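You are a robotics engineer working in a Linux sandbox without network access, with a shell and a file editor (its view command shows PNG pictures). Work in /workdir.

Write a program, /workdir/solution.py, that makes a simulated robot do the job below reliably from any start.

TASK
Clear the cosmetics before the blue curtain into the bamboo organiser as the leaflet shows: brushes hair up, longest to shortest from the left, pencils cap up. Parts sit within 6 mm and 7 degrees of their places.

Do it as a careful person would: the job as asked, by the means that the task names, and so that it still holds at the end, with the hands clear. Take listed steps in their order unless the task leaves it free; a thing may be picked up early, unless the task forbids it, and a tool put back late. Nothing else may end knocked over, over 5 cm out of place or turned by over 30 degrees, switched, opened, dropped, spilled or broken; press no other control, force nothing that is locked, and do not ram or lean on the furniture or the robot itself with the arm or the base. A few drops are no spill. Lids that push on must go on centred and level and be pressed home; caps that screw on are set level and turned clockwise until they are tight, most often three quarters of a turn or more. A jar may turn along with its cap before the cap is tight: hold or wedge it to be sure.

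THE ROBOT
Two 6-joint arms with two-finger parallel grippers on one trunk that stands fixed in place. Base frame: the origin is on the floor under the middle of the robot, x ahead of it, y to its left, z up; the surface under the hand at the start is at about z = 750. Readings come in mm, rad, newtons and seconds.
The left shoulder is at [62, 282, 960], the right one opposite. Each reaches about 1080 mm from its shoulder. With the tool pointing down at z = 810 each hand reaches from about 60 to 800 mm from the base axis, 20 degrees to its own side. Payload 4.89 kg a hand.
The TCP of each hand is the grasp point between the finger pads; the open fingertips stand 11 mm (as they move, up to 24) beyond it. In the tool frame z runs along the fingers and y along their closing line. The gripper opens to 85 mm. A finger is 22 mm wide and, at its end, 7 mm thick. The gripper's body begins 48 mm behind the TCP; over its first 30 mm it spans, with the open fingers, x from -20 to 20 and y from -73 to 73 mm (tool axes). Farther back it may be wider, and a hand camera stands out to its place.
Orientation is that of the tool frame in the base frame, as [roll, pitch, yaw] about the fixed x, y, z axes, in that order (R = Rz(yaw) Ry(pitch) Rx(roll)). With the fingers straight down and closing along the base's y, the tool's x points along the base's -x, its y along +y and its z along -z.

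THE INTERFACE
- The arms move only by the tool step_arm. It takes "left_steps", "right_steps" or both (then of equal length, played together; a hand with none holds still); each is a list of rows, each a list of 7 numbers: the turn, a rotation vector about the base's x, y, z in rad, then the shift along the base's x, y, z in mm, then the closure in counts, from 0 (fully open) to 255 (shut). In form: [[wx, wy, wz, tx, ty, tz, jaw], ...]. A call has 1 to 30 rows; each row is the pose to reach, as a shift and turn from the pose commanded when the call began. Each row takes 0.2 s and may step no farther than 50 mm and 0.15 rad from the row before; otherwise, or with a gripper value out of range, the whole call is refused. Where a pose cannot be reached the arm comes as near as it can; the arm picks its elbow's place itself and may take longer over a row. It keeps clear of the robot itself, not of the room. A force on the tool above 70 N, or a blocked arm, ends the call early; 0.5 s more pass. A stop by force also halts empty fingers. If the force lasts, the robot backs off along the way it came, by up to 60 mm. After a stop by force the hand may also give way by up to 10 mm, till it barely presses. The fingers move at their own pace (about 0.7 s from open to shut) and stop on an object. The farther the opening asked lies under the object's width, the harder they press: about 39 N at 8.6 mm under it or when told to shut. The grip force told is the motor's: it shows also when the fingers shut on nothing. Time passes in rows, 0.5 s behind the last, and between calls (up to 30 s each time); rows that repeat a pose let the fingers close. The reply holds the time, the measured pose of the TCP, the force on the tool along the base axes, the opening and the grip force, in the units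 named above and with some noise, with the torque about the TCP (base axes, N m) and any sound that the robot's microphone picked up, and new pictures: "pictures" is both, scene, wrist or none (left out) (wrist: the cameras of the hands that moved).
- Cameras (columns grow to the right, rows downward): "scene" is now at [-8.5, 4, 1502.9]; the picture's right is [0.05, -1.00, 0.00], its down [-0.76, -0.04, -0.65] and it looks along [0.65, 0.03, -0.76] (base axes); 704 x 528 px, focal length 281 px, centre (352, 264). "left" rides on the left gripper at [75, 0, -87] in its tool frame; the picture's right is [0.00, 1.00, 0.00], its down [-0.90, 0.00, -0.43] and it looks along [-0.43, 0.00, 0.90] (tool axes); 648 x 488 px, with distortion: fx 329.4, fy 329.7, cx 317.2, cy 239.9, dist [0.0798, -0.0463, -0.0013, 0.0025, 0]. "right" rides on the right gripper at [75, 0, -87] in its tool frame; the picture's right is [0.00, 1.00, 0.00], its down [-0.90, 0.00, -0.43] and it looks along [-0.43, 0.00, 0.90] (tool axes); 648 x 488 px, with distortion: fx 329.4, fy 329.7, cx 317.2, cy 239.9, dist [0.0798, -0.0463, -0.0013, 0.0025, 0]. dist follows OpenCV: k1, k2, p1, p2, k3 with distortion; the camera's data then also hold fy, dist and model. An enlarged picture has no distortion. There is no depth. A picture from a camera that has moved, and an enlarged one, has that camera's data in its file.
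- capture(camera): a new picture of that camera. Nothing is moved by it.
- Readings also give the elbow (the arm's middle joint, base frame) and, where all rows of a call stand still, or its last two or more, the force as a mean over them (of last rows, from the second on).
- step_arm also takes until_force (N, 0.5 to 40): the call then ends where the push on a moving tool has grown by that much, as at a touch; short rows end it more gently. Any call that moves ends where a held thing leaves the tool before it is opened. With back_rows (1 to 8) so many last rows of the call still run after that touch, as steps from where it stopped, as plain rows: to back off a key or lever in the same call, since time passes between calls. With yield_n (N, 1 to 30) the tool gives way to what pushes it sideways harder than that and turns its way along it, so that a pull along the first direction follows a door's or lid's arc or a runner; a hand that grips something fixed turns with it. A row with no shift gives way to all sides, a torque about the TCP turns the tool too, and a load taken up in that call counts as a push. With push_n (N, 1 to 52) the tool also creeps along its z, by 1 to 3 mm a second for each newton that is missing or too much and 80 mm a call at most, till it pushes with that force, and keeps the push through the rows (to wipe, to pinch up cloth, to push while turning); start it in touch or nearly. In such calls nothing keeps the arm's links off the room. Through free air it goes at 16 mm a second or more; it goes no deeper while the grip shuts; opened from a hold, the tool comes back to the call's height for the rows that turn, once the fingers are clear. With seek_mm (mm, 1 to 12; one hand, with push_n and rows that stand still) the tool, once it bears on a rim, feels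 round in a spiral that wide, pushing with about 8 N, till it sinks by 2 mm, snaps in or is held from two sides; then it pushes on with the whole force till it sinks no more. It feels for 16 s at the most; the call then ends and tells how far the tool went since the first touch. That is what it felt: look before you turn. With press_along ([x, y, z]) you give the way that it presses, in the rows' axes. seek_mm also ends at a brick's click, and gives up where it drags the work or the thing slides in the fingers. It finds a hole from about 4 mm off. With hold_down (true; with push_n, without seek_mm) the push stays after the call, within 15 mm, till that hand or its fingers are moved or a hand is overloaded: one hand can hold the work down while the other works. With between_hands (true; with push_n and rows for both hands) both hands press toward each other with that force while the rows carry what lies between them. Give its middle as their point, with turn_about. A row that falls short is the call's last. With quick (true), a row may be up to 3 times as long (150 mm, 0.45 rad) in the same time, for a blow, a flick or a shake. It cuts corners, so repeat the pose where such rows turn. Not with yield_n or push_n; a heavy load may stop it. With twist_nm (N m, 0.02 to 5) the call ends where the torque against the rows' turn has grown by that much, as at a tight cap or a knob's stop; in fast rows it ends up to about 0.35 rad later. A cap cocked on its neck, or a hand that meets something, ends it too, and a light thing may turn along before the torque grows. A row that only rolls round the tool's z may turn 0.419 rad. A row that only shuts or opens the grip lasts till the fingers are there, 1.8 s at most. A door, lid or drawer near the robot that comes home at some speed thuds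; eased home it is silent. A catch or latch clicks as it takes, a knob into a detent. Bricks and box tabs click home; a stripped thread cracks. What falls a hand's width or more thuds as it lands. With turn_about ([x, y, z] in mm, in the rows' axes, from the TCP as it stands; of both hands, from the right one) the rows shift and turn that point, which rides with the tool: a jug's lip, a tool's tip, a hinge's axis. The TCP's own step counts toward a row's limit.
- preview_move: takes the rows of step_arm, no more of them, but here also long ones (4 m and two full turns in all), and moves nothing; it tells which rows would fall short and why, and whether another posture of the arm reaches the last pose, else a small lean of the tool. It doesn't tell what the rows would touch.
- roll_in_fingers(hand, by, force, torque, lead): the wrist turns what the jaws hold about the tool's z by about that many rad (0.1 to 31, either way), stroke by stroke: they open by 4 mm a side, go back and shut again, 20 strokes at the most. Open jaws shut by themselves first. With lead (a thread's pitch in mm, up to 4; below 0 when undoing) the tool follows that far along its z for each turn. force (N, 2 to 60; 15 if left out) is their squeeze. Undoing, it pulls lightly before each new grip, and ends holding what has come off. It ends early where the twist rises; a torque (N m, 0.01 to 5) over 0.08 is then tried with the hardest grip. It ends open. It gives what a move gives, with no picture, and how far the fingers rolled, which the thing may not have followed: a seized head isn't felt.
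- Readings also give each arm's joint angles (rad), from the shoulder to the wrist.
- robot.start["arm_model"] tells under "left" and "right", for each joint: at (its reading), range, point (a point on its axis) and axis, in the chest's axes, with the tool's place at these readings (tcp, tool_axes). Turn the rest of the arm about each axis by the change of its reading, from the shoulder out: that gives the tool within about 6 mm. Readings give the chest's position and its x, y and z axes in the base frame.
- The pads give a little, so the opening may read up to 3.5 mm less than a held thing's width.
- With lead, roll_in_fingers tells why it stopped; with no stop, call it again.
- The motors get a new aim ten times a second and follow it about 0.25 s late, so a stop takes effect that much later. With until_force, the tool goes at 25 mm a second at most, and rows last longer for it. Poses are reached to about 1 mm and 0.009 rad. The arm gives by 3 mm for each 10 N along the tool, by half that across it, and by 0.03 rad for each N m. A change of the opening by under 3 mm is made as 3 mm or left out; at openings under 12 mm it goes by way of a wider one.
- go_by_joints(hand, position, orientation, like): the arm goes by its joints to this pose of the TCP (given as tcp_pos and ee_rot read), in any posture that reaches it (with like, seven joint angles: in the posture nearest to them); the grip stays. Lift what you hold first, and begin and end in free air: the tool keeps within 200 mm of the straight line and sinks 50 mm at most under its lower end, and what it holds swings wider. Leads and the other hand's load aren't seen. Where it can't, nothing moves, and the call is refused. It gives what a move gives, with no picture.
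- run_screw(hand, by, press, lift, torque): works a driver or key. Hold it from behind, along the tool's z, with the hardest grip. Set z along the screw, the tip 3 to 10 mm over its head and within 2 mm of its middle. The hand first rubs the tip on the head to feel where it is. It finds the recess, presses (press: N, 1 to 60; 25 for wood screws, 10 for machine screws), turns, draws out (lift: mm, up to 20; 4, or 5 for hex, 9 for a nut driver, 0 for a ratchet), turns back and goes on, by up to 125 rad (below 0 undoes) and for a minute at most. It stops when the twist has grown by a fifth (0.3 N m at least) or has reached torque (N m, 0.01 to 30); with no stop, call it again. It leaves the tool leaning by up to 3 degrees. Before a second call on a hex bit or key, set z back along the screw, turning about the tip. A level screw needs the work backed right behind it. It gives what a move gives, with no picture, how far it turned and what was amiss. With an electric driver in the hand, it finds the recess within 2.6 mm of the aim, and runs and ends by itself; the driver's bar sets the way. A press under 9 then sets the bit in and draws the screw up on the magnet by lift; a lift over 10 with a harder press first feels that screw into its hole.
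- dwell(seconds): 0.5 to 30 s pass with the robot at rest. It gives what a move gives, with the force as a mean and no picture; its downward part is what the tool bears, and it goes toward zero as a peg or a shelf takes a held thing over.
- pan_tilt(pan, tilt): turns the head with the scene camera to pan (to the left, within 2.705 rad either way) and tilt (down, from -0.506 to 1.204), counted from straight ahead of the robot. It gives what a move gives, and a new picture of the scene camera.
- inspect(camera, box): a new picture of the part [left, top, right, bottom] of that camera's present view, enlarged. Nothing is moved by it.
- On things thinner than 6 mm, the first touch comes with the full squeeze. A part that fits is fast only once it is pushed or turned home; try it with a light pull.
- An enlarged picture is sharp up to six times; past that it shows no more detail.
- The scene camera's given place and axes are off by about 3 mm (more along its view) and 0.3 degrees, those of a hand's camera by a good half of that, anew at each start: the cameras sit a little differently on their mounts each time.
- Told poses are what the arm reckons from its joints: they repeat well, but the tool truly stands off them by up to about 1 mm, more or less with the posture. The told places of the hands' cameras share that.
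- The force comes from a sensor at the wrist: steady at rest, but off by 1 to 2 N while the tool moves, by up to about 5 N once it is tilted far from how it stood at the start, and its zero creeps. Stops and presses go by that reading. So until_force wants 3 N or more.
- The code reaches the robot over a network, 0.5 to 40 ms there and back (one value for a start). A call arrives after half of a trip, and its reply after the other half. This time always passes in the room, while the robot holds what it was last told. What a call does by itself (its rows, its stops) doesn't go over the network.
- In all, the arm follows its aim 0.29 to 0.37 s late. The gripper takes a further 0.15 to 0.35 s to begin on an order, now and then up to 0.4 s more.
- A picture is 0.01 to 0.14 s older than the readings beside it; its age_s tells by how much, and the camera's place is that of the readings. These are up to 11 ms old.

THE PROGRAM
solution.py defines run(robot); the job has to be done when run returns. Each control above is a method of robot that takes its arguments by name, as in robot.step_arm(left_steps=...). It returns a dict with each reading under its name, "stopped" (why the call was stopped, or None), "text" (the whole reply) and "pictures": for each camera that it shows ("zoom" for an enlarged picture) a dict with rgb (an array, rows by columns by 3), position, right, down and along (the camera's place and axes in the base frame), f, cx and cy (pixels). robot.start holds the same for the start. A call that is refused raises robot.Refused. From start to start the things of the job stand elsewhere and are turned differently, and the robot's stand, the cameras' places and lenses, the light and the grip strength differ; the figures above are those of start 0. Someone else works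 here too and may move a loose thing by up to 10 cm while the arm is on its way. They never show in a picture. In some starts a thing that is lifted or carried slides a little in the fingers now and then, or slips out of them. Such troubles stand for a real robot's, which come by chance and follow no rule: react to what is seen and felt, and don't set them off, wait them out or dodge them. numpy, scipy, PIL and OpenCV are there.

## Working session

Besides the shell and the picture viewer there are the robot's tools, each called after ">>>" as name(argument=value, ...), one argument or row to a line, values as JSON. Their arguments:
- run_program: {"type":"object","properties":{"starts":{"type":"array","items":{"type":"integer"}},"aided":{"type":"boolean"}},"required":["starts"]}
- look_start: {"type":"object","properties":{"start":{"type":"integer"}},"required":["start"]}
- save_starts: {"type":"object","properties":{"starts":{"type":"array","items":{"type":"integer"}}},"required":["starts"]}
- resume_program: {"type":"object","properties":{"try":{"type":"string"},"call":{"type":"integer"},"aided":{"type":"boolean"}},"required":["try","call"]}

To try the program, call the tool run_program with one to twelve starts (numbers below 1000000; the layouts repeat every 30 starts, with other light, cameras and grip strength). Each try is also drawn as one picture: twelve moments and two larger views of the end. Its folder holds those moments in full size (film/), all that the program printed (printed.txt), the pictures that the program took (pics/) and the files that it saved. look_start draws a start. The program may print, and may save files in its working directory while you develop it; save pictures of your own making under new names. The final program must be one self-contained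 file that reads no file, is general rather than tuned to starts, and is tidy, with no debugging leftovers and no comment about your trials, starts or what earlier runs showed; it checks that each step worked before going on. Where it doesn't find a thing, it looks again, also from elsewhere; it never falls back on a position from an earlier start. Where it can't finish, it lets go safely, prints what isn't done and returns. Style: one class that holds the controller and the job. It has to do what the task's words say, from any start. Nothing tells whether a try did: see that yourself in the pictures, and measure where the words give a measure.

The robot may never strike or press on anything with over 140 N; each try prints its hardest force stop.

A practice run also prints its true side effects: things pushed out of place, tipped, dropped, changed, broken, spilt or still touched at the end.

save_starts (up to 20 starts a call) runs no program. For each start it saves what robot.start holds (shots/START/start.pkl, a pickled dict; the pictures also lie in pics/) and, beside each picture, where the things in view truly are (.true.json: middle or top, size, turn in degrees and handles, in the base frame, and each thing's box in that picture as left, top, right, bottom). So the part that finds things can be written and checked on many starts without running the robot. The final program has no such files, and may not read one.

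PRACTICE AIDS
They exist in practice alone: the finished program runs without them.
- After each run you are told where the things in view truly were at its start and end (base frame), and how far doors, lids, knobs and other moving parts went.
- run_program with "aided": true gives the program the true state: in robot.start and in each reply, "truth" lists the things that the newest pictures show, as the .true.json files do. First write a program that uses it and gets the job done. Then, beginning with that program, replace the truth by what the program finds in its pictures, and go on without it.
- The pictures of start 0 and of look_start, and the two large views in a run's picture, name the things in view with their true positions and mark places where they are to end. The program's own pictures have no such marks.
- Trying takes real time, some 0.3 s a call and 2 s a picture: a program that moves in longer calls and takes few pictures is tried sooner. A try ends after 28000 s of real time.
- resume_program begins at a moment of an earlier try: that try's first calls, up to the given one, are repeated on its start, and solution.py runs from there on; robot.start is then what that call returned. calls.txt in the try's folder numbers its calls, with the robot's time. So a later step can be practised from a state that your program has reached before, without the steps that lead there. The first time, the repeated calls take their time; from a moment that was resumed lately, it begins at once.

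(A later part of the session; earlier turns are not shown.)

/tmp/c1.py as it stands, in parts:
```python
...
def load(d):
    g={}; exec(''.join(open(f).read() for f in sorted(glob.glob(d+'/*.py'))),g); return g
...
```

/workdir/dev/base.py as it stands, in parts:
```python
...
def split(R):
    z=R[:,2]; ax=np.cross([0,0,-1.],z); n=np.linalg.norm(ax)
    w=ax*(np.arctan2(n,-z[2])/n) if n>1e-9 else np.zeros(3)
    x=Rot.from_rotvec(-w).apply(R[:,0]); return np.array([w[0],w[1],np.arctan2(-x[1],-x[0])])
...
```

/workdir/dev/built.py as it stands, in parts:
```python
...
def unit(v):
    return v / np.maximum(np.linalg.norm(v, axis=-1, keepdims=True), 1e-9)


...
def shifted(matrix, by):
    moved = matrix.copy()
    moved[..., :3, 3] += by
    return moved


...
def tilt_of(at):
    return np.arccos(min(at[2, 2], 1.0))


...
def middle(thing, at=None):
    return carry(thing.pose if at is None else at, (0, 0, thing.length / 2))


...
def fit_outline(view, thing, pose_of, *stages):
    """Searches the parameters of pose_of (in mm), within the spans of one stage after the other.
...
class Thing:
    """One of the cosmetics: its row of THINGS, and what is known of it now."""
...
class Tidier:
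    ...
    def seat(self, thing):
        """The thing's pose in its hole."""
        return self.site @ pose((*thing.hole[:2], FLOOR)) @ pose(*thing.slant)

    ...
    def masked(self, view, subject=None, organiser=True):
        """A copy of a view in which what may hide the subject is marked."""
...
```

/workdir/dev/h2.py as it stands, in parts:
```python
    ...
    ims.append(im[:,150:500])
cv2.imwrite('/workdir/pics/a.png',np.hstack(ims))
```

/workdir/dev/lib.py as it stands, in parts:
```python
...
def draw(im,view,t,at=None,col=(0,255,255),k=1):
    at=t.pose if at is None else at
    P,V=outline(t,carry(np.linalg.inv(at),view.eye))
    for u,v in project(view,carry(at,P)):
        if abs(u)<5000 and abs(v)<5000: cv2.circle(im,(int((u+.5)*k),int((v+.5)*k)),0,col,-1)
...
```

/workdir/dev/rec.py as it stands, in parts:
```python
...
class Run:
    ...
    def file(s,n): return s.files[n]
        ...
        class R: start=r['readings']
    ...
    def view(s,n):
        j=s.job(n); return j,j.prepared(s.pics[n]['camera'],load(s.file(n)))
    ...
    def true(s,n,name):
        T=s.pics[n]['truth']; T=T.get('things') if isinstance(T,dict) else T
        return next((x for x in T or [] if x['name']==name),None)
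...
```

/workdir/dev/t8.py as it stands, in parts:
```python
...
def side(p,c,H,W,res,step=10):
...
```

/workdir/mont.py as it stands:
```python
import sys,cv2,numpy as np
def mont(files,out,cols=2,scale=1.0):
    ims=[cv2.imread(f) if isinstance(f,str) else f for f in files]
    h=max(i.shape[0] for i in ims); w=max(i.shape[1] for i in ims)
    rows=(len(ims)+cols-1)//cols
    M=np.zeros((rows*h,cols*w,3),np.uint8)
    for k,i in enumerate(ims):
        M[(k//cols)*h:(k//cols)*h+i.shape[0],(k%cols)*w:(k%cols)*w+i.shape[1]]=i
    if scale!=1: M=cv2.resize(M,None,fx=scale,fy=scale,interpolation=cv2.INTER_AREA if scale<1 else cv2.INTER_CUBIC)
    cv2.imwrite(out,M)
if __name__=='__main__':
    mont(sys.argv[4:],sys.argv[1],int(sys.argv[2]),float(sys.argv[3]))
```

```bash
cd /workdir; cat src/h_planner.py; cat dev/l1.py; echo ------; cat dev/l3.py
```

```text
    # ------------------------------------------------------------ planning

    def obstacles(self, *but):
        if self.home is None:
            return []
        solids = room_solids(self.home, 25 * self.cramped) + organiser_solids(self.site)
        for thing in self.things:
            if thing.pose is not None and thing not in but:
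                solids += thing_solids(thing, thing.pose, 2.0 if thing.stowed else 1.0)
        return solids

    def seat(self, thing):
        """The thing's pose in its hole."""
        return self.site @ pose((*thing.hole[:2], FLOOR)) @ pose(*thing.slant)

    def grips(self, side, thing, at, to_stand, solids):
        """The grips that this hand can reach freely, best first."""
        tools, costs = grip_options(thing, at, to_stand)
        failures = sum(near(tools, tool, 30, 0.35) for tool in self.failed[side])
        costs += np.where(failures < 2, 2.0 * failures, np.inf)
        own = [] if thing.lies else thing_solids(thing, at, -1.0)
        found = []
        for tight in (False, True):
            gap = opening(thing, tight)
            room = clearance(side, tools, gap, solids[1:],
                             lifts=(0, 9, 25, 50, look_height(thing)), enough=8.0)
            below = clearance(side, tools, gap, solids[:1] + own, lifts=(1, 25, 50, 75), enough=1.0)
            room[below < 0] = -99
            found += [SimpleNamespace(side=side, to_stand=to_stand, index=k, tool=tools[k], gap=gap,
                                      room=room[k], merit=min(room[k], 6) - costs[k] - 2.5 * tight)
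                      for k in np.flatnonzero((room >= 0) & np.isfinite(costs))]
            if found and max(grip.room for grip in found) > 3:
                break
        return sorted(found, key=lambda grip: -grip.merit)

    def seating(self, thing, held, solids):
        """The best tool pose that has the held thing in its hole, and the slack there."""
        count = thing.turns or 36
        tools = np.array([self.seat(thing) @ spin(2 * np.pi * k / count) @ np.linalg.inv(held)
                          for k in range(count)])
        room = clearance('left', tools, opening(thing, True), solids,
                         lifts=(0, thing.depth / 2, thing.depth + 12), enough=8.0)
        room[~arm_balls('left', drawn_back(thing, tools))[1]] = -99
        yaws = np.arctan2(-tools[:, 0, 1], tools[:, 1, 1])
        best = np.argmax(np.minimum(room, 6) - 1.5 * np.abs(yaws) - 50 * (room < 0))
        return tools[best], room[best]

    def plan_stow(self, thing, at, solids):
        """The left hand's best move that takes a thing resting at a pose straight to its hole."""
        best = None
        for grip in self.grips('left', thing, at, True, solids):
            if best and grip.merit <= best.merit:
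                break
            room = self.seating(thing, np.linalg.inv(grip.tool) @ at, solids)[1]
            merit = grip.merit + 0.7 * (min(room, 5) - 5) - 6 * (min(grip.room, room) < SNUG)
            if room >= -2.5 * self.cramped and (not best or merit > best.merit):
                best = Move(thing, grip, None, min(grip.room, room), merit)
        return best

    def free_spots(self, thing, at, solids):
        """Poses on the clear front of the table for a thing taken up at a pose, best first."""
        yaws = np.arange(0, 2 * np.pi, np.pi / 6)
        grid = np.array(list(itertools.product(range(-90, 91, 20), range(-620, -219, 25), yaws)))
        places = carry(self.home, grid * (1, 1, 0))
        turned = {yaw: resting_pose(thing, 0, 0, yaw) for yaw in yaws}
        spots = np.array([shifted(turned[yaw], place) for place, yaw in zip(places, grid[:, 2])])
        balls = placed_balls(spots, thing_balls(thing)[::1 if thing.lies else 3])
        edge = (balls[..., 0] - balls[..., 3]).min(1) - self.home[0, 3] - EDGE
        room = np.minimum(slack(balls, solids[1:], 35.0), edge - 8)
        costs = np.hypot(grid[:, 0] + 20, grid[:, 1] + 330) / 8 - room
        costs += 3 * np.abs(wrap(grid[:, 2] - heading(thing, at)))
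        return [spots[k] for k in np.argsort(costs, kind='stable') if room[k] > 8]

    def obstacles_then(self, thing):
        """The obstacles as they will be when it is this thing's turn."""
        earlier = [other for other in self.things[:self.things.index(thing)] if not other.stowed]
        return self.obstacles(thing, *earlier) + [
            part for other in earlier for part in thing_solids(other, self.seat(other), 2.0)]

    def ferry_grips(self, thing, solids):
        """The grips of both hands for carrying a thing as it rests, best first."""
        grips = [grip for side in SIDES
                 for grip in self.grips(side, thing, thing.pose, False, solids)]
        grips.sort(key=lambda grip: (grip.room < SNUG, -grip.merit - 2 * (grip.side == 'left')))
        return grips

    def plan_ferry(self, thing, spared=()):
        """A move to a spot, off the spared room, from where the left hand can stow the thing."""
        solids, later, onward, best = self.obstacles(thing), self.obstacles_then(thing), {}, None
        grips = self.ferry_grips(thing, solids)
        spots = self.free_spots(thing, thing.pose, solids + list(spared)) if grips else []
        for grip in grips[:40] if spots else []:
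            puts = np.array(spots) @ np.linalg.inv(thing.pose) @ grip.tool
            for k in self.open_spots(grip, puts, solids):
                telling = spots[k] if thing.lies or thing.turns else spots[k][:, 3]
                key = np.round(telling, 2).tobytes()
                if key not in onward and len(onward) < 150:
                    onward[key] = self.plan_stow(thing, spots[k], later)
                then = onward.get(key)
                if then and (not best or then.merit + grip.merit > best.merit):
                    best = Move(thing, grip, spots[k], min(grip.room, then.room),
                                then.merit + grip.merit)
                if then and then.merit > GOOD_GRIP:
                    return best
        return best

    @staticmethod
    def open_spots(grip, puts, solids):
        """Yields the indices of the tool poses at which this grip can let go."""
        for first in range(0, len(puts), 100):
            room = clearance(grip.side, puts[first:first + 100], grip.gap, solids[1:],
                             lifts=(0, 25, 60), enough=8.0)
            yield from first + np.flatnonzero(room > 5)

    def easy_grip(self, thing, solids):
        return next((grip for grip in self.ferry_grips(thing, solids) if grip.room >= SNUG), None)

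    def blockers(self, thing):
        """Yields the least groups of neighbours that keep the hand off a thing, with grips."""
        shape = placed_balls(thing.pose[None], thing_balls(thing))
        others = sorted((other for other in self.loose() if other is not thing),
                        key=lambda other: slack(shape, thing_solids(other, other.pose), 150.0)[0])
        enough = []
        for count in range(1, 5):
            for group in itertools.combinations(others[:5], count):
                if not any(smaller <= set(group) for smaller in enough):
                    grip = self.easy_grip(thing, self.obstacles(thing, *group))
                    if grip:
                        enough.append(set(group))
                        yield group, grip

    def plan_clearing(self, thing, spared=(), depth=2):
        """The next move that gets a thing to a free spot: it, or first what is in its way."""
        if depth and not self.easy_grip(thing, self.obstacles(thing)):
            for group, grip in self.blockers(thing):
                room = [*spared, *hand_solids(grip.tool, grip.gap)]
                for deeper, other in itertools.product(range(depth), group):
                    aside = self.plan_clearing(other, room, deeper)
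                    if aside and aside.grip.room >= SNUG:
                        return aside
        return self.plan_ferry(thing, spared)

    def next_move(self, thing):
        """What to lift next so that this thing gets stowed, or None."""
        direct = self.plan_stow(thing, thing.pose, self.obstacles(thing))
        if not direct or direct.room < SNUG:
            move = self.plan_clearing(thing)
            if not direct or move and (move.thing is not thing or move.room > direct.room + 1):
                return move
        fixed = self.obstacles(*self.loose())
        filled = fixed + thing_solids(thing, self.seat(thing), 2.0)
        for other in self.loose():  # none may be shut in once this thing stands in its hole
            if (other is not thing and np.linalg.norm(middle(other) - self.seat(thing)[:3, 3]) < 250
                    and not self.easy_grip(other, filled) and self.ferry_grips(other, fixed)):
                return self.plan_clearing(other) or direct
        return direct

    def low_route(self, side, ends, gap, load):
        """A clear chain of states on which a load keeps low and above the bare table, or None."""
        solids, balls = self.obstacles(load), placed_balls(load.held[None], thing_balls(load))[0]

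        def risk(tools):
            shadow = placed_balls(tools, balls[::3])
            risks = 1 + 10 * ((self.home[0, 3] + EDGE + 60 - shadow[..., 0].mean(1)) / 60).clip(0)
            for height in 12, 48:  # of what it would fall on
                shadow[..., 2] = TABLE + height
                risks += 3 * (1 - slack(shadow, solids[1:], 15.0).clip(0) / 15)
            return risks + 50 * np.exp(-clearance(side, tools, gap, solids, balls).clip(-20) / 4)

        lowest = ends + np.outer((carry_height(load), 15), np.eye(6)[2])
        lifts = np.arange(0, 150, 10)
        rooms = [clearance(side, [shifted(tool, lift * UP) for lift in lifts], gap, solids, balls)
                 for tool in to_tools(lowest)]
        for power in 2, 1.4, 1, 3:
            way = safest_way(lowest, lifts[np.argmax(np.array(rooms) > 5, 1)], power, risk)
            if clearance(side, trace(way, 10, 0.05), gap, solids, balls).min() > 3:
                return [ends[0], *way, ends[1]]
        return None

    def high_route(self, side, ends, gaps, load):
        """A clear chain of states that leads back if need be, up, across and down, or None."""
        level, spare = (ends[0][2] + carry_height(load), 15) if load else (CRUISE, 0)
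        solids = self.obstacles(load)
        balls = load and placed_balls(load.held[None], thing_balls(load))[0]
        best = 0.0, None

        def room(states, gap, step=15):
            return clearance(side, trace(states, step, 0.07), gap, solids, balls, enough=12.0).min()

        for back in (0,) if load else (0, 30, 60):
            start = ends[0] - back * np.r_[to_tools(ends)[0, :3, 2], 0, 0, 0]
            for rise in (0, 25, 55, 90, 140, 200) + (-40, -80) * (load is None):
                overs = [overhead(side, end, max(end[2] + spare, level + rise))
                         for end in (start, ends[1])]
                legs = [ends[0], start, overs[0]], [ends[1], overs[1]]
                if all(room(leg, gap, 10) >= min(room(leg[:1], gap), 2) - 3
                       for leg, gap in zip(legs, gaps)):
                    for across in crossings(side, overs, (0.85, 0.4) if load is None else (0.85,)):
                        least = room(across, gaps[1])
                        if least > best[0]:
                            best = least, [ends[0], start, *across, ends[1]]
                        if least >= 10:
                            return best[1]
            if best[1]:
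                break
        return best[1]

    def route(self, side, start, goal, gaps, load=None):
        """A clear chain of states between two poses; gaps holds the fingers' opening at both."""
        ends = np.array([to_state(start), to_state(goal)])
        outward = np.arctan2(*(ends[:, :2] - shoulder(side)[:2]).T[::-1])
        ends[:, 3] = outward + wrap(ends[:, 3] - outward)
        low = load and self.low_route(side, ends, gaps[0], load)
        return low or self.high_route(side, ends, gaps, load)
from rec import *
import time
for run,n,name in (('028_start193',513,'powder brush'),('028_start195',140,'eyeliner brush'),('028_start196',155,'powder brush')):
    R=Run(run); rel=[r for r in R.rec if r['kind']=='release' and r['name']==name and r['n']<n][-1]
    pl=[r for r in R.rec if r['kind']=='plan' and r['n']==n][0]; j=R.job(pl); t=j.by[name]
    held=np.linalg.inv(rel['tool'])@rel['pose']
    def travel(side,goal,load=None,gap=None):
        t0=time.time(); o=j.route(side,j.tool(side),goal,(j.width(side),gap)); print('  travel',to_state(goal)*[1,1,1,57,57,57],o is not None,time.time()-t0); return o is not None
    j.travel=travel; j.feel_down=lambda *a: False; j.set_gap=lambda *a:0; j.glide=lambda *a,**k:0
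    print(run,j.lift_out(t,held)); print('   seating',j.seating(t,t.held,j.obstacles(t))[1], t.held[:3,3],held[:3,3])
R=Run('028_start196')
pl=[r for r in R.rec if r['kind']=='plan' and r['n']==410][0]; j=R.job(pl); t=j.by['toner bottle']; j.cramped=True
m=j.next_move(t); print(m and (m.thing.name,m.room,m.spot[:3,3]))
------
from rec import *
import time
for d in sorted(glob.glob('/workdir/runs/02[58]_*')):
    R=Run(d); out=[]
    for name in ('toner bottle','lotion pump bottle'):
        pl=[r for r in R.rec if r['kind']=='plan' and r['name']==name][0]; j=R.job(pl); lo=j.by[name]
        later=[s for s in j.obstacles(*j.loose())]; rows=[]
        for a in range(-10,51,5):
            rows.append(max(clearance('left',tool_pose(carry(j.seat(lo),(0,0,s)),np.radians(a),tilt)@pose((0,0,-6)),opening(lo,True),later,lifts=(0,20,52))[0] for tilt in (1.05,1.25) for s in lo.grip))
        out.append(np.round(rows).astype(int))
    print(d[-8:],*out)
```

```bash
cd /workdir; export OMP_NUM_THREADS=1 OPENBLAS_NUM_THREADS=1; ls runs | tr '\n' ' ' | cut -c1-3000; echo; grep -h "LEAN\|fit_leaning powder" runs/029_start237/log.txt runs/029_start239/log.txt | cut -c1-200; cat dev/lib.py
```

```text
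002_start1 004_start1 005_start1 006_start1 007_start1 008_start1 009_start0 009_start1 009_start10 009_start13 009_start18 009_start2 009_start22 009_start27 009_start28 009_start3 009_start5 009_start7 010_start1 011_start0 012_start0 013_start0 014_start32 015_start30 015_start34 015_start35 015_start36 015_start38 015_start39 015_start41 015_start44 015_start47 015_start50 015_start57 015_start58 016_start0 017_start0 018_start0 018_start1 018_start13 018_start16 018_start19 018_start22 018_start25 018_start27 018_start28 018_start3 018_start5 018_start9 019_start62 019_start64 019_start66 019_start67 019_start68 019_start70 019_start71 019_start72 019_start74 019_start75 019_start77 019_start78 020_start102 020_start105 020_start80 020_start81 020_start83 020_start84 020_start86 020_start89 020_start90 020_start93 020_start94 020_start99 021_start62 021_start66 021_start74 021_start77 021_start80 021_start81 021_start83 021_start93 022_start121 022_start122 022_start125 022_start133 022_start136 022_start139 022_start142 022_start145 022_start147 022_start148 022_start81 022_start99 023_start122 023_start125 023_start136 023_start139 024_start122 024_start125 024_start136 024_start139 024_start147 024_start99 025_start150 025_start151 025_start152 025_start153 025_start154 025_start155 025_start156 025_start157 025_start158 025_start159 025_start160 025_start161 026_start162 026_start163 026_start164 026_start165 027_start164 027_start166 028_start192 028_start193 028_start194 028_start195 028_start196 028_start197 028_start198 028_start199 028_start200 028_start201 028_start202 028_start203 029_start193 029_start196 029_start210 029_start213 029_start234 029_start235 029_start236 029_start237 029_start238 029_start239 030_start239 

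  88  127.2    fit_leaning powder brush  d [-0.  -0.2 -0. ] score 0.69 share 1.00 true-est [ 0.7  0.  -1. ] tilt 2 yaw -170.0
  91  130.6    fit_leaning powder brush  d [ 0.2 -0.  -0.1] score 0.67 share 0.88 true-est [ 0.5 -0.  -0.9] tilt 2 yaw -170.0
  91  130.6 LEAN powder brush est 2.6 [2.6 0.2] c [4.7 1.5] true 2 [5.2 1.5]
 104  155.8    fit_leaning powder brush  d [-0.  -2.3 -0. ] score 0.59 share 1.00 true-est [-11.9  -2.   -2. ] tilt 8 yaw 178.0
 107  159.1    fit_leaning powder brush  d [-2.8  0.  -0.4] score 0.26 share 0.84 true-est [-9.1  3.5 -1.6] tilt 8 yaw -178.0
 107  159.1 LEAN powder brush est 1.4 [1.4 0. ] c [ 5.1 -0.5] true 8 [-6.8  2.5]
 130  201.5 LEAN eyeliner brush est 4.1 [-1.1  4. ] c [0.  4.5] true 5 [0.4 5.5]
 506  947.9    fit_leaning powder brush  d [-6.6  9.1 -1.5] score 0.56 share 1.00 true-est [-1.5 -1.4 -0.6] tilt 8 yaw -180.0
  95  144.1    fit_leaning powder brush  d [-0.2 -8.9 -0.4] score 0.69 share 0.68 true-est [-4.   0.1 -0.3] tilt 5 yaw 180.0
  98  147.8    fit_leaning powder brush  d [-3.9  0.1 -0.1] score 0.66 share 0.88 true-est [-0.1  0.1 -0.3] tilt 5 yaw 180.0
  98  147.8 LEAN powder brush est 4.8 [ 0.1 -4.8] c [ 0.3 -7. ] true 5 [ 0.2 -7. ]
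 111  174.9    fit_leaning powder brush  d [-0.1 -3.9 -0.1] score 0.58 share 1.00 true-est [-12.2   0.6  -1.6] tilt 8 yaw 180.0
 114  178.6    fit_leaning powder brush  d [-2.8  0.  -0.8] score 0.31 share 0.77 true-est [-9.4  4.6 -0.8] tilt 9 yaw -180.0
 114  178.6 LEAN powder brush est 1.5 [ 1.1 -1. ] c [ 4.4 -1.6] true 9 [-7.8  3. ]
 136  218.8 LEAN eyeliner brush est 5.1 [4.6 2.1] c [ 4.1 -0.9] true 3 [4.2 0. ]
 981 1917.2    fit_leaning powder brush  d [ 2.1 -4.7 -0.4] score 0.66 share 1.00 true-est [-10.8  -1.3  -1.2] tilt 10 yaw 169.0
1183 2357.8    fit_leaning powder brush  d [-1.3  2.9 -0.4] score 0.66 share 1.00 true-est [-10.7  -1.6  -1.1] tilt 10 yaw 169.0
import glob, json, os, sys
import numpy as np, cv2
sys.path+=['/workdir','/workdir/dev']
_src=''.join(open(f).read() for f in sorted(glob.glob('/workdir/src/*.py')))
open('/workdir/dev/built.py','w').write(_src)
from built import *
from pv import load, truth, OFF, gam
from mont import mont
np.set_printoptions(suppress=True,linewidth=170,precision=2)
def true_things(s):
    T=truth(s); out={}
    for n in THINGS:
        t=Thing(n)
        if n not in T: continue
        c=T[n]['centre']; t.pose=resting_pose(t,c[0],c[1],np.radians(T[n]['yaw']+OFF.get(n,90))); out[n]=t
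    return out,np.array(T['bamboo organiser']['centre'][:2]+[0.])
def draw(im,view,t,at=None,col=(0,255,255),k=1):
    at=t.pose if at is None else at
    P,V=outline(t,carry(np.linalg.inv(at),view.eye))
    for u,v in project(view,carry(at,P)):
        if abs(u)<5000 and abs(v)<5000: cv2.circle(im,(int((u+.5)*k),int((v+.5)*k)),0,col,-1)
CAM=np.eye(4); CAM[:3,:3]=np.column_stack([[0,1,0],unit(np.array([-.9,0,-.43])),unit(np.array([-.43,0,.9]))]); CAM[:3,3]=(75,0,-87)
def tool_of(p):
    M=np.eye(4); M[:3,:3]=np.column_stack([p['right'],p['down'],p['along']]); M[:3,3]=p['position']; return M@np.linalg.inv(CAM)
def shots(run):
    """[(camera, plain or None, [zooms])] in order"""
    out=[]
    for f in sorted(glob.glob(run+'/pics/*.png'))[3:]:
        k=f.split('_')[-1][:-4]
        if k=='zoom' and json.load(open(f[:-3]+'json'))['position'][2]>1400:
            if out[-1][0]!='scene': out.append(('scene',None,[]))
        if k=='zoom': out[-1][2].append(f)
        else: out.append((k,f,[]))
    return out
def hview(f,mount=np.zeros(6),gap=85):
    p=load(f); v=remounted(make_view(p),mount)
    if p['position'][2]<1400: hide_hand(v,tool_of(p),gap)
    return v
```

```bash
cd /workdir/dev; export OMP_NUM_THREADS=1 OPENBLAS_NUM_THREADS=1; cat > m1.py <<'EOF'
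from rec import *
data=[]
for d in sorted(glob.glob('/workdir/runs/02[4-9]_*')):
    try: R=Run(d)
    except Exception as e: continue
    for r in R.rec:
        if r['kind']=='fit_leaning' and len(r['args'])==2:
            n=r['pic']; j,v=R.view(n); t=j.by[r['name']]; x=R.true(n,t.name)
            if not x: continue
            v=j.masked(v,t)
            data.append(dict(run=d[-12:],n=n,name=t.name,view=v,at=r['args'][0],way=r['args'][1],true=x,seat=j.seat(t),file=R.file(n)))
print(len(data))
pickle.dump(data,open('/tmp/side.pkl','wb'))
EOF
python3 m1.py; ls -la /tmp/side.pkl
cat > m2.py <<'EOF'
from rec import *
data=pickle.load(open('/tmp/side.pkl','rb'))
def fl(view,thing,at,way,span):
    way, height = unit(way * (1, 1, 0)), (thing.depth + thing.firm) / 2
    def pose_of(rows):
        shown, foot = rows[:, :1], 2.5 * rows[:, 1:]
        leans = shifted(np.tile(at, (len(rows), 1, 1)), foot * way)
        turns = (shown - foot) / height * np.cross(UP, way)
        leans[:, :3, :3] = Rotation.from_rotvec(turns).as_matrix() @ at[:3, :3]
        return leans
    return fit_outline(view, thing, pose_of, *span(height))
V={'old':lambda h:((.14*h,0),(2,3.5)),'wide':lambda h:((.2*h,0),(3,3.5)),'wide2':lambda h:((.2*h,3.5),(1,1))}
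for d in data:
    t=Thing(d['name']); s=f"{d['run']} {d['n']:4d} {t.name[:4]} true {d['true']['tilt']:2.0f} "
    flag=False
    for k,f in V.items():
        at,sc,sh=fl(d['view'],t,d['at'],d['way'],f); e=(np.array(d['true']['centre'])-middle(t,at))[:2]
        s+=f"| {np.degrees(tilt_of(at)):4.1f} e {np.linalg.norm(e):4.1f} sc {sc:.2f} {sh:.2f}"
        flag|=np.linalg.norm(e)>1.8 or sc<.5
    if flag: print(s)
EOF
time python3 m2.py
```

```text
121
-rw-r--r-- 1 agent agent 1071497992 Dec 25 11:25 /tmp/side.pkl
024_start122  100 powd true  3 |  2.7 e  0.6 sc 0.50 0.94|  2.7 e  0.6 sc 0.50 0.94|  2.7 e  0.6 sc 0.50 0.94
024_start122  307 eyes true  4 |  5.2 e  0.2 sc 0.48 1.00|  5.2 e  0.2 sc 0.48 1.00|  5.2 e  0.2 sc 0.48 1.00
024_start125  114 powd true  6 |  6.5 e  1.0 sc 0.46 0.81|  6.5 e  1.0 sc 0.46 0.81|  6.5 e  1.0 sc 0.46 0.81
024_start125  274 lip  true  2 |  1.7 e  1.9 sc 0.52 0.91|  1.7 e  1.9 sc 0.52 0.91|  1.7 e  1.9 sc 0.52 0.91
024_start125  311 eyes true  0 |  1.1 e  1.5 sc 0.43 1.00|  1.1 e  1.5 sc 0.43 1.00|  1.1 e  1.5 sc 0.43 1.00
024_start136  107 powd true  1 |  1.7 e  0.8 sc 0.50 0.88|  1.7 e  0.8 sc 0.50 0.88|  1.7 e  0.8 sc 0.50 0.88
024_start136  238 lip  true  4 |  6.7 e  2.3 sc 0.54 0.86|  6.7 e  2.3 sc 0.54 0.86|  6.7 e  2.3 sc 0.54 0.86
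024_start139  247 lip  true  2 |  1.2 e  2.3 sc 0.50 0.89|  1.2 e  2.3 sc 0.50 0.89|  1.2 e  2.3 sc 0.50 0.89
024_start147  219 lip  true  2 |  2.8 e  0.1 sc 0.50 0.93|  2.8 e  0.1 sc 0.50 0.93|  2.8 e  0.1 sc 0.50 0.93
024_start147  255 eyes true  3 |  4.6 e  0.8 sc 0.44 1.00|  4.6 e  0.8 sc 0.44 1.00|  4.6 e  0.8 sc 0.44 1.00
025_start150   86 powd true  6 |  5.4 e  1.4 sc 0.49 0.90|  5.4 e  1.4 sc 0.49 0.90|  5.4 e  1.4 sc 0.49 0.90
025_start152  100 powd true  8 |  9.5 e  5.0 sc 0.41 0.86|  9.5 e  5.0 sc 0.41 0.86|  9.5 e  5.0 sc 0.41 0.86
025_start156  116 powd true  3 |  2.8 e  1.2 sc 0.50 0.92|  2.8 e  1.2 sc 0.50 0.92|  2.8 e  1.2 sc 0.50 0.92
025_start157   85 powd true  1 |  1.5 e  1.0 sc 0.47 0.90|  1.5 e  1.0 sc 0.47 0.90|  1.5 e  1.0 sc 0.47 0.90
025_start158   85 powd true  2 |  1.9 e  0.7 sc 0.50 0.98|  1.9 e  0.7 sc 0.50 0.98|  1.9 e  0.7 sc 0.50 0.98
025_start159   93 powd true  8 |  8.6 e  0.6 sc 0.42 0.81|  8.6 e  0.6 sc 0.42 0.81|  8.6 e  0.6 sc 0.42 0.81
025_start159  109 powd true  3 |  3.5 e  1.0 sc 0.48 1.00|  3.5 e  1.0 sc 0.48 1.00|  3.5 e  1.0 sc 0.48 1.00
025_start159  125 powd true  2 |  2.2 e  1.0 sc 0.49 0.98|  2.2 e  1.0 sc 0.49 0.98|  2.2 e  1.0 sc 0.49 0.98
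028_start193  513 powd true  6 |  7.2 e  1.1 sc 0.45 0.80|  7.2 e  1.1 sc 0.45 0.80|  7.2 e  1.1 sc 0.45 0.80
028_start193  535 eyel true  1 |  1.5 e  0.5 sc 0.49 0.85|  1.5 e  0.5 sc 0.49 0.85|  1.5 e  0.5 sc 0.49 0.85
028_start195  102 powd true  6 |  6.0 e  1.5 sc 0.45 0.76|  6.0 e  1.5 sc 0.45 0.76|  6.0 e  1.5 sc 0.45 0.76
028_start196   91 powd true  5 |  4.6 e  1.4 sc 0.46 0.90|  4.6 e  1.4 sc 0.46 0.90|  4.6 e  1.4 sc 0.46 0.90
028_start196  123 powd true  6 |  6.3 e  0.7 sc 0.44 0.80|  6.3 e  0.7 sc 0.44 0.80|  6.3 e  0.7 sc 0.44 0.80
028_start196  155 powd true  8 |  8.1 e  1.5 sc 0.45 0.79|  8.1 e  1.5 sc 0.45 0.79|  8.1 e  1.5 sc 0.45 0.79
028_start199   96 powd true  5 |  4.7 e  2.3 sc 0.49 0.91|  4.7 e  2.3 sc 0.49 0.91|  4.7 e  2.3 sc 0.49 0.91
028_start201   97 powd true  2 |  2.3 e  1.9 sc 0.50 0.98|  2.3 e  1.9 sc 0.50 0.98|  2.3 e  1.9 sc 0.50 0.98
028_start203   83 powd true  2 |  1.8 e  0.8 sc 0.50 0.88|  1.8 e  0.8 sc 0.50 0.88|  1.8 e  0.8 sc 0.50 0.88
029_start213  102 powd true  1 |  1.8 e  2.0 sc 0.52 0.88|  1.8 e  2.0 sc 0.52 0.88|  1.8 e  2.0 sc 0.52 0.88
029_start213  124 eyel true  2 |  2.6 e  2.3 sc 0.56 0.85|  2.6 e  2.3 sc 0.56 0.85|  2.6 e  2.3 sc 0.56 0.85
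029_start234   98 powd true  6 |  6.9 e  1.5 sc 0.46 0.79|  6.9 e  1.5 sc 0.46 0.79|  6.9 e  1.5 sc 0.46 0.79
029_start235   79 powd true  3 |  3.2 e  2.0 sc 0.55 0.99|  3.2 e  2.0 sc 0.55 0.99|  3.2 e  2.0 sc 0.55 0.99
029_start235  117 eyel true  2 |  2.5 e  1.8 sc 0.55 0.86|  2.5 e  1.8 sc 0.55 0.86|  2.5 e  1.8 sc 0.55 0.86
029_start237  107 powd true  8 |  6.5 e 11.0 sc 0.23 0.88|  8.5 e  6.1 sc 0.40 0.84|  8.5 e  6.1 sc 0.40 0.84
029_start239  114 powd true  9 |  6.8 e 10.0 sc 0.24 0.83| 10.1 e  4.7 sc 0.42 0.85| 10.1 e  4.7 sc 0.42 0.85
real	0m5.650s
user	0m4.400s
sys	0m1.282s
```

```bash
cd /workdir/dev; export OMP_NUM_THREADS=1 OPENBLAS_NUM_THREADS=1; cat > m3.py <<'EOF'
exec(open('m2.py').read().split("for d in data")[0])
ims=[]
for d in data:
    if (d['run'],d['n']) in (('029_start239',114),('029_start237',107),('025_start152',100),('025_start159',93),('028_start196',155),('029_start234',98)):
        t=Thing(d['name']); at,sc,sh=fl(d['view'],t,d['at'],d['way'],V['wide'])
        im=gam(load(d['file'])['rgb'],.65)[:,:,::-1].copy(); draw(im,d['view'],t,at)
        im[d['view'].free<.5,2]=150
        cv2.putText(im,d['run'],(4,16),0,.55,(255,255,255)); ims.append(im)
        print(d['run'],d['true'],middle(t,at),middle(t,d['at']),d['seat'][:3,3])
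mont(ims,'/workdir/pics/a.png',3)
EOF
python3 m3.py
```

```text
025_start152 {'name': 'powder brush', 'centre': [781.0, 272.0, 846.0], 'size': [21.0, 21.0, 182.0], 'yaw': -180.0, 'tilt': 8, 'foot_top_z': [754.0, 938.0]} [779.36 267.24 846.58] [792.71 267.24 847.8 ] [791.33 269.75 755.86]
025_start159 {'name': 'powder brush', 'centre': [731.0, 470.0, 846.0], 'size': [21.0, 21.0, 182.0], 'yaw': -180.0, 'tilt': 8, 'foot_top_z': [755.0, 938.0]} [730.55 470.34 846.87] [742.96 470.43 847.88] [740.66 469.52 755.91]
028_start196 {'name': 'powder brush', 'centre': [726.0, 423.0, 846.0], 'size': [21.0, 21.0, 182.0], 'yaw': -180.0, 'tilt': 8, 'foot_top_z': [755.0, 938.0]} [725.79 424.5  846.7 ] [738.39 424.36 847.6 ] [736.66 423.61 755.62]
029_start234 {'name': 'powder brush', 'centre': [582.0, 270.0, 847.0], 'size': [21.0, 21.0, 182.0], 'yaw': 180.0, 'tilt': 6, 'foot_top_z': [755.0, 938.0]} [582.16 271.48 847.12] [592.69 271.33 847.78] [591.14 270.45 755.8 ]
029_start237 {'name': 'powder brush', 'centre': [582.0, 421.0, 846.0], 'size': [21.0, 21.0, 182.0], 'yaw': -178.0, 'tilt': 8, 'foot_top_z': [755.0, 938.0]} [579.44 415.5  846.97] [593.89 417.99 847.96] [591.38 419.57 755.98]
029_start239 {'name': 'powder brush', 'centre': [681.0, 322.0, 846.0], 'size': [21.0, 21.0, 182.0], 'yaw': -180.0, 'tilt': 9, 'foot_top_z': [754.0, 938.0]} [679.21 317.66 846.18] [693.17 317.39 847.57] [691.42 320.09 755.6 ]
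```

View /workdir/pics/a.png

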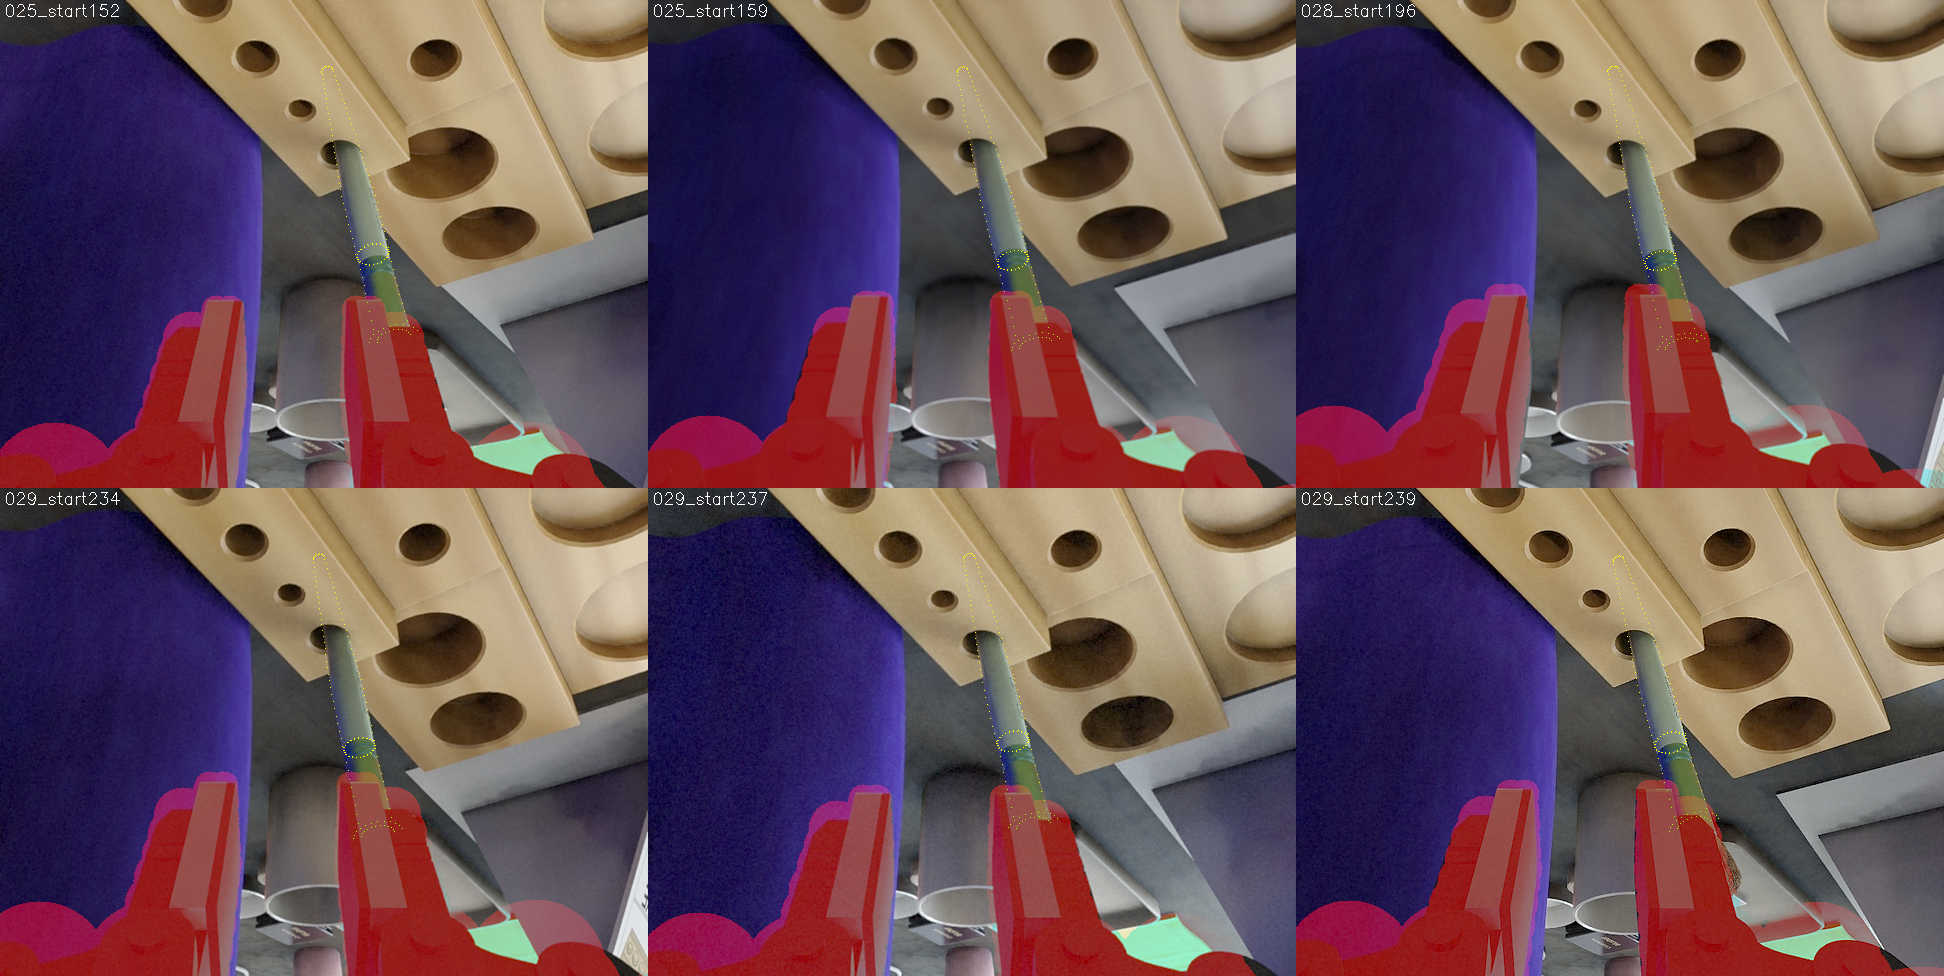

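```bash
cd /workdir; cat dev/ctx.sh; dev/ctx.sh 029_start238 100 175 190; grep -c "LIFT_OUT.*True" runs/02[89]*/log.txt | awk -F: '{s+=$2} END{print s}'; grep "LIFT_OUT.*False" runs/02[589]*/log.txt
```

```text
#!/bin/bash
# ctx.sh RUN from to
d=$1; [ -d /workdir/runs/$d ] || d=018_start$1
echo "== $1 $2-$3"; awk -v a=$2 -v b=$3 '$1>=a && $1<=b' /workdir/runs/$d/log.txt | grep -v "stop stopped in row [0-9]* ([a-z]* hand): the force" | grep -v "(7, False)" | sed -E 's/^ *([0-9]+) +[0-9.]+ +/\1 /' | cut -c1-${4:-170}
== 029_start238 100-175
101 feel (1.2, 4.0) False left to go [-0.2 -0.1  0.4] F [ 0.  -1.6 -0.5]
102 feel (4.0, 7.0) False left to go [-0.3  0.1  0.5] F [ 0.3 -1.3 -0.3]
103 feel (0.8, 3.0) True left to go [-0.3 -0.   9.2] F [ 0.2 -1.7  0.7]
104 RELEASE powder brush foot [ 0.2 -0.3  1.3] lean [-0.3  0.2]
104 INSERT powder brush True w 19.2 85.1
106 fit_leaning powder brush  d [ 0.   0.1 -0. ] score 0.69 share 1.00 true-est [ 1.3 -0.4 -0.4] tilt 2 yaw 180.0
109 fit_leaning powder brush  d [ 0.8 -0.  -0. ] score 0.68 share 0.84 true-est [ 0.5 -0.4 -0.4] tilt 2 yaw 180.0
109 WITHDRAW powder brush None w 19.2 85.1
109 LEAN powder brush est 2.3 [2.1 0.7] c [4.7 2.2] true 2 [5.2 1.8]
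109 PLAN eyeliner brush -> ('eyeliner brush', 'left', 'room 8.0 gap 16', array([754.8,  48.7, 774.9, -27.5,   0. ,   0. ]), array([680.9,  20.1, 752.6])) 0.2s
111 fit_resting eyeliner brush (8, False) d [-0.  -1.7 -0.5] score 0.51 share 1.00 true-est [ -7.8 -14.    0.4] tilt 89 yaw -37.0
112 fit_resting eyeliner brush (1.5, False) d [-0.   0.2 -0.3] score 0.47 share 1.00 true-est [ -7.9 -13.7   0.4] tilt 89 yaw -37.0
115 feel (4.5, 4.0) False left to go [ 0.6 -0.3  1.3] F [-0.2  0.2  3.1]
116 feel (0.8,) True left to go [ 0.7 -0.3  8.4] F [ 0.3 -0.3  1.4]
118 GRASP eyeliner brush False w 15.2 85.1
124 search 1 found [] missing ['eyeshadow brush']
126 fit_resting eyeliner brush (8, True) d [ 0.  -2.7  0.7] score 0.59 share 1.00 true-est [ -8.4 -16.5   0.4] tilt 89 yaw -36.0
127 fit_resting eyeliner brush (1.5, False) d [ 0.   1.6 -0. ] score 0.48 share 1.00 true-est [ -7.8 -14.9   0.4] tilt 89 yaw -36.0
127 ferrule_width eyeliner brush 0.0
129 fit_resting eyeliner brush (8, True) d [ 0.  -1.   1.3] score 0.55 share 1.00 true-est [ -7.2 -15.1   0.4] tilt 89 yaw -36.0
130 fit_resting eyeliner brush (1.5, False) d [0.  1.3 0. ] score 0.44 share 1.00 true-est [ -6.7 -14.    0.4] tilt 89 yaw -36.0
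130 ferrule_width eyeliner brush 0.0
133 fit_resting eyeliner brush (8, True) d [ 0.  -0.2  0. ] score 0.63 share 1.00 true-est [ -8.  -13.9   0.4] tilt 89 yaw -36.0
134 fit_resting eyeliner brush (1.5, False) d [0.  0.6 1.2] score 0.49 share 1.00 true-est [ -6.6 -14.    0.4] tilt 89 yaw -36.0
134 ferrule_width eyeliner brush 0.0
136 fit_resting eyeliner brush (8, True) d [0.  1.6 1.2] score 0.65 share 1.00 true-est [ -6.1 -12.8   0.4] tilt 89 yaw -36.0
137 fit_resting eyeliner brush (1.5, False) d [ 0.  -1.7  0.2] score 0.47 share 1.00 true-est [ -6.5 -14.4   0.4] tilt 89 yaw -36.0
137 ferrule_width eyeliner brush 0.0
137 LOSE eyeliner brush
145 scan found []
145 search 3 found ['eyeliner brush'] missing ['eyeshadow brush']
148 fit_resting eyeliner brush (8, True) d [ 0. -0. -0.] score 0.62 share 0.96 true-est [ 1.3 -0.3  0.4] tilt 89 yaw -36.0
149 fit_resting eyeliner brush (1.5, False) d [ 0.  -0.3  0. ] score 0.62 share 0.97 true-est [ 1.1 -0.5  0.4] tilt 89 yaw -36.0
149 ferrule_width eyeliner brush 4.4
149 SURVEY  None w 85.1 85.1
149 PLAN eyeliner brush -> ('eyeliner brush', 'left', 'room 8.0 gap 16', array([746.2,  39.5, 777.2, 137.6, -28.5,   0. ]), None) 0.1s
152 fit_resting eyeliner brush (8, False) d [-0.  -0.3  0. ] score 0.64 share 0.97 true-est [ 0.9 -0.7  0.4] tilt 89 yaw -36.0
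153 fit_resting eyeliner brush (1.5, False) d [0.  0.1 0.5] score 0.68 share 0.98 true-est [ 1.3 -1.   0.4] tilt 89 yaw -36.0
156 feel (4.5, 4.0) False left to go [-0.1 -0.2  1.1] F [-0.4 -1.9  3.3]
157 feel (0.8,) True left to go [-0.1 -0.2  7.2] F [-0.4 -1.2  0.4]
159 GRASP eyeliner brush False w 14.7 85.1
166 search 1 found [] missing ['eyeshadow brush']
168 fit_resting eyeliner brush (8, True) d [-0.   0.4 -0.8] score 0.63 share 0.96 true-est [ 1.1 -0.1  0.4] tilt 89 yaw -36.0
169 fit_resting eyeliner brush (1.5, False) d [ 0.  -0.3  0.2] score 0.64 share 0.98 true-est [ 1.1 -0.5  0.4] tilt 89 yaw -36.0
169 ferrule_width eyeliner brush 4.4
18
runs/028_start193/log.txt: 513  821.3 LIFT_OUT powder brush False w 20.0 25.2
runs/028_start195/log.txt: 140  205.4 LIFT_OUT eyeliner brush False w 12.8 85.2
runs/028_start196/log.txt: 155  246.4 LIFT_OUT powder brush False w 20.0 85.3
```

```bash
cd /workdir; cat src/e_plan.py; grep -n "def fingertip" -A12 src/d_body.py; grep -n "def opening" -A8 src/*.py
```

```text
# ---------------------------------------------------------------- grips

Move = namedtuple('Move', 'thing grip spot room merit')  # without a spot, it goes to the hole


def girth(thing):
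    """The width between the pads where the thing is held."""
    return 2 * max(max(part[1:3]) for part in thing.parts[:-1 if 'brush' in thing.name else None])


def opening(thing, tight=False):
    spare = (6.5 if tight else 10.0) if girth(thing) < 20 else (9.0 if tight else 14.0)
    return float(np.clip(girth(thing) + spare, 13.0, 85.0))


def look_height(thing):
    """How far above its grip the hand stands for the last look at a thing."""
    return 100 if thing.tall else 70


def carry_height(thing):
    """How high a thing is carried: low, but a jar so that it would fall clear of the fingers."""
    return 20 if thing.lies or thing.length > 100 else 36


def drawn_back(thing, tools):
    """The tool poses at which the fingers are clear of a thing that they have let go of."""
    return tools @ pose((0, 0, -35 - (girth(thing) / 2 if thing.length > 70 else 15)))


def grip_options(thing, at, to_stand):
    """Tool poses that hold a resting thing, and a cost for each.

    A lying thing that is to be stood up is taken with the fingers slanting toward its foot, so
    that they still slant downward once it is upright.
    """
    tools, costs = [], []
    low, high = thing.grip
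    if thing.lies:
        way = heading(thing, at)
        if to_stand:
            best = low + 4
            choices = itertools.product(np.arange(low, high + 1, 4), [way],
                                        [(tilt, 0) for tilt in (-0.5, -0.36, -0.66, -0.83, -1.0)])
        else:
            best = 0.54 * thing.length
            span = (6, thing.length - 6) if thing.seam else (0.26 * thing.length, high + 6)
            leans = [(0, 0), (-0.3, 0), (0.3, 0)]
            if thing.rest[0] > 4:  # a thin handle would spring out of these grips
                leans += [(-0.15, 0), (0.15, 0)]
                leans += itertools.product((0, -0.15, 0.15), (-0.12, 0.12))
            choices = itertools.product(np.linspace(*span, 13), (way, way + np.pi), leans)
        for s, yaw, (tilt, roll) in choices:
            point = carry(at, (0, 0, s))
            corner = 11 * abs(np.sin(tilt)) + 15 * abs(roll)  # the fingertips' lowest point
            depth = min(16, (point[2] - TABLE - 0.7 - corner) / np.cos(tilt))
            tools.append(tool_pose(point, yaw, tilt) @ pose(turn=(roll, 0, 0))
                         @ pose((0, 0, depth - fingertip(girth(thing)))))
            costs.append(0.06 * abs(s - best) + 5 * abs(tilt + 0.5 * to_stand) + 20 * abs(roll))
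    else:
        way = heading(thing, at) if thing.square else 0.0
        yaws = way + np.arange(0, 2 * np.pi, np.pi / (2 if thing.square else 18))
        tilts = (1.05, 1.25) if thing.tall else (0, 0.25, 0.5, 0.75, -0.25, 0.95, -0.5)
        for s, yaw, tilt in itertools.product((low, high), yaws, tilts):
            tools.append(tool_pose(carry(at, (0, 0, s)), yaw, tilt) @ pose((0, 0, -6 * thing.tall)))
            costs.append(0.05 * (s - low) + 3 * abs(tilt - tilts[0]) + 0.6 * abs(wrap(yaw)))
    return np.array(tools), np.array(costs)
5:def fingertip(gap):
6-    """How far the fingertips stand beyond the TCP."""
7-    return np.interp(gap, (20, 35, 50, 70, 85), (24.2, 23.3, 21.0, 16.3, 10.8))
8-
9-
10-def fill(low, high, radius):
11-    """Balls (x, y, z, radius) that stand in for a box."""
12-    rows = []
13-    for a, b in zip(low, high):
14-        inset = min(0.85 * radius, (b - a) / 2)
15-        count = int((b - a - 2 * inset) / radius / 1.5 + 1.9)
16-        rows.append(np.linspace(a + inset, b - inset, count))
17-    return np.array([(*centre, radius) for centre in itertools.product(*rows)])
src/e_plan.py:13:def opening(thing, tight=False):
src/e_plan.py-14-    spare = (6.5 if tight else 10.0) if girth(thing) < 20 else (9.0 if tight else 14.0)
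src/e_plan.py-15-    return float(np.clip(girth(thing) + spare, 13.0, 85.0))
src/e_plan.py-16-
src/e_plan.py-17-
src/e_plan.py-18-def look_height(thing):
src/e_plan.py-19-    """How far above its grip the hand stands for the last look at a thing."""
src/e_plan.py-20-    return 100 if thing.tall else 70
src/e_plan.py-21-
```

```bash
cd /workdir; export OMP_NUM_THREADS=1; python3 dev/rec.py 029_start238 111 112 152 153; dev/ctx.sh 029_start238 40 100 190 | grep -i "eyeliner b\|eyeshadow\|search\|GRASP\|feel"; dev/ctx.sh 029_start238 169 200 190
```

```text
70 search 3 found [] missing ['eyeshadow brush']
78 feel (4.5, 4.0) False left to go [ 0.3 -0.3  0.4] F [ 0.1 -0.1  0.7]
79 feel (0.8,) True left to go [ 0.1 -0.3  2.4] F [ 0.6 -0.1  1.3]
81 GRASP powder brush True w 12.0 85.1
83 feel (2.5, 4.0) False left to go [ 0.2  0.  -0.3] F [0.2 0.  0.7]
84 feel (0.8,) True left to go [ 0.4 -0.1  4.7] F [ 0.  -0.2  1.5]
93 feel (4.5, 4.0) False left to go [-0.1  0.1 -0.3] F [ 0.7 -0.5  0.1]
94 feel (0.8,) True left to go [-0.2  0.3  2.4] F [ 0.6 -0.4  0.7]
96 GRASP powder brush True w 12.5 85.1
== 029_start238 169-200
169 fit_resting eyeliner brush (1.5, False) d [ 0.  -0.3  0.2] score 0.64 share 0.98 true-est [ 1.1 -0.5  0.4] tilt 89 yaw -36.0
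169 ferrule_width eyeliner brush 4.4
176 scan found []
176 search 3 found [] missing ['eyeshadow brush']
176 SURVEY  None w 85.1 85.1
176 PLAN eyeliner brush -> ('eyeliner brush', 'left', 'room 8.0 gap 16', array([722.5,  60.6, 777.2, 137.6, -28.5,   0. ]), None) 0.1s
180 fit_resting eyeliner brush (8, False) d [ 0.  -0.1  0.5] score 0.62 share 0.99 true-est [ 1.4 -0.9  0.4] tilt 89 yaw -36.0
181 fit_resting eyeliner brush (1.5, False) d [ 0.  -0.2  0.3] score 0.66 share 1.00 true-est [ 1.4 -1.2  0.4] tilt 89 yaw -36.0
184 feel (4.5, 4.0) False left to go [-0.1  0.1  0.2] F [-0.6 -1.3  0.3]
185 feel (0.8,) True left to go [-0.2  0.5  4.2] F [-0.4 -0.9  1.4]
187 GRASP eyeliner brush True w 5.6 85.1
190 organiser [-0.9  0.3  0. ] yaw -1.1 sup 0.93 [709.8 315.4  -0.5]
192 feel (1.2, 4.0) False left to go [ 0.6 -0.   0.5] F [-0.1 -1.5 -0.8]
193 feel (4.0, 7.0) False left to go [0.3 0.8 0.1] F [-0.3 -1.4 -0.8]
194 feel (0.8, 3.0) True left to go [-0.3  0.6  8.3] F [-0.2 -2.  -0.2]
195 RELEASE eyeliner brush foot [-0.  -0.3  0.3] lean [-0.1  0.4]
195 INSERT eyeliner brush True w 12.8 85.1
197 fit_leaning eyeliner brush  d [-0.   2.2 -0. ] score 0.75 share 0.97 true-est [ 3.1 -0.9  0.1] tilt 3 yaw 180.0
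200 fit_leaning eyeliner brush  d [ 2.3  0.  -0. ] score 0.82 share 0.64 true-est [ 0.8 -0.9  0.2] tilt 3 yaw 180.0
200 WITHDRAW eyeliner brush None w 12.8 85.1
200 LEAN eyeliner brush est 3.2 [2.5 2. ] c [4.4 2.7] true 3 [5.2 1.8]
200 PLAN eyebrow brush -> ('eyebrow brush', 'left', 'room 8.0 gap 21', array([813. , -29.5, 774.9,   5.2,   0. ,  -0. ]), array([700.9,  20.1, 755.6])) 0.2s
```

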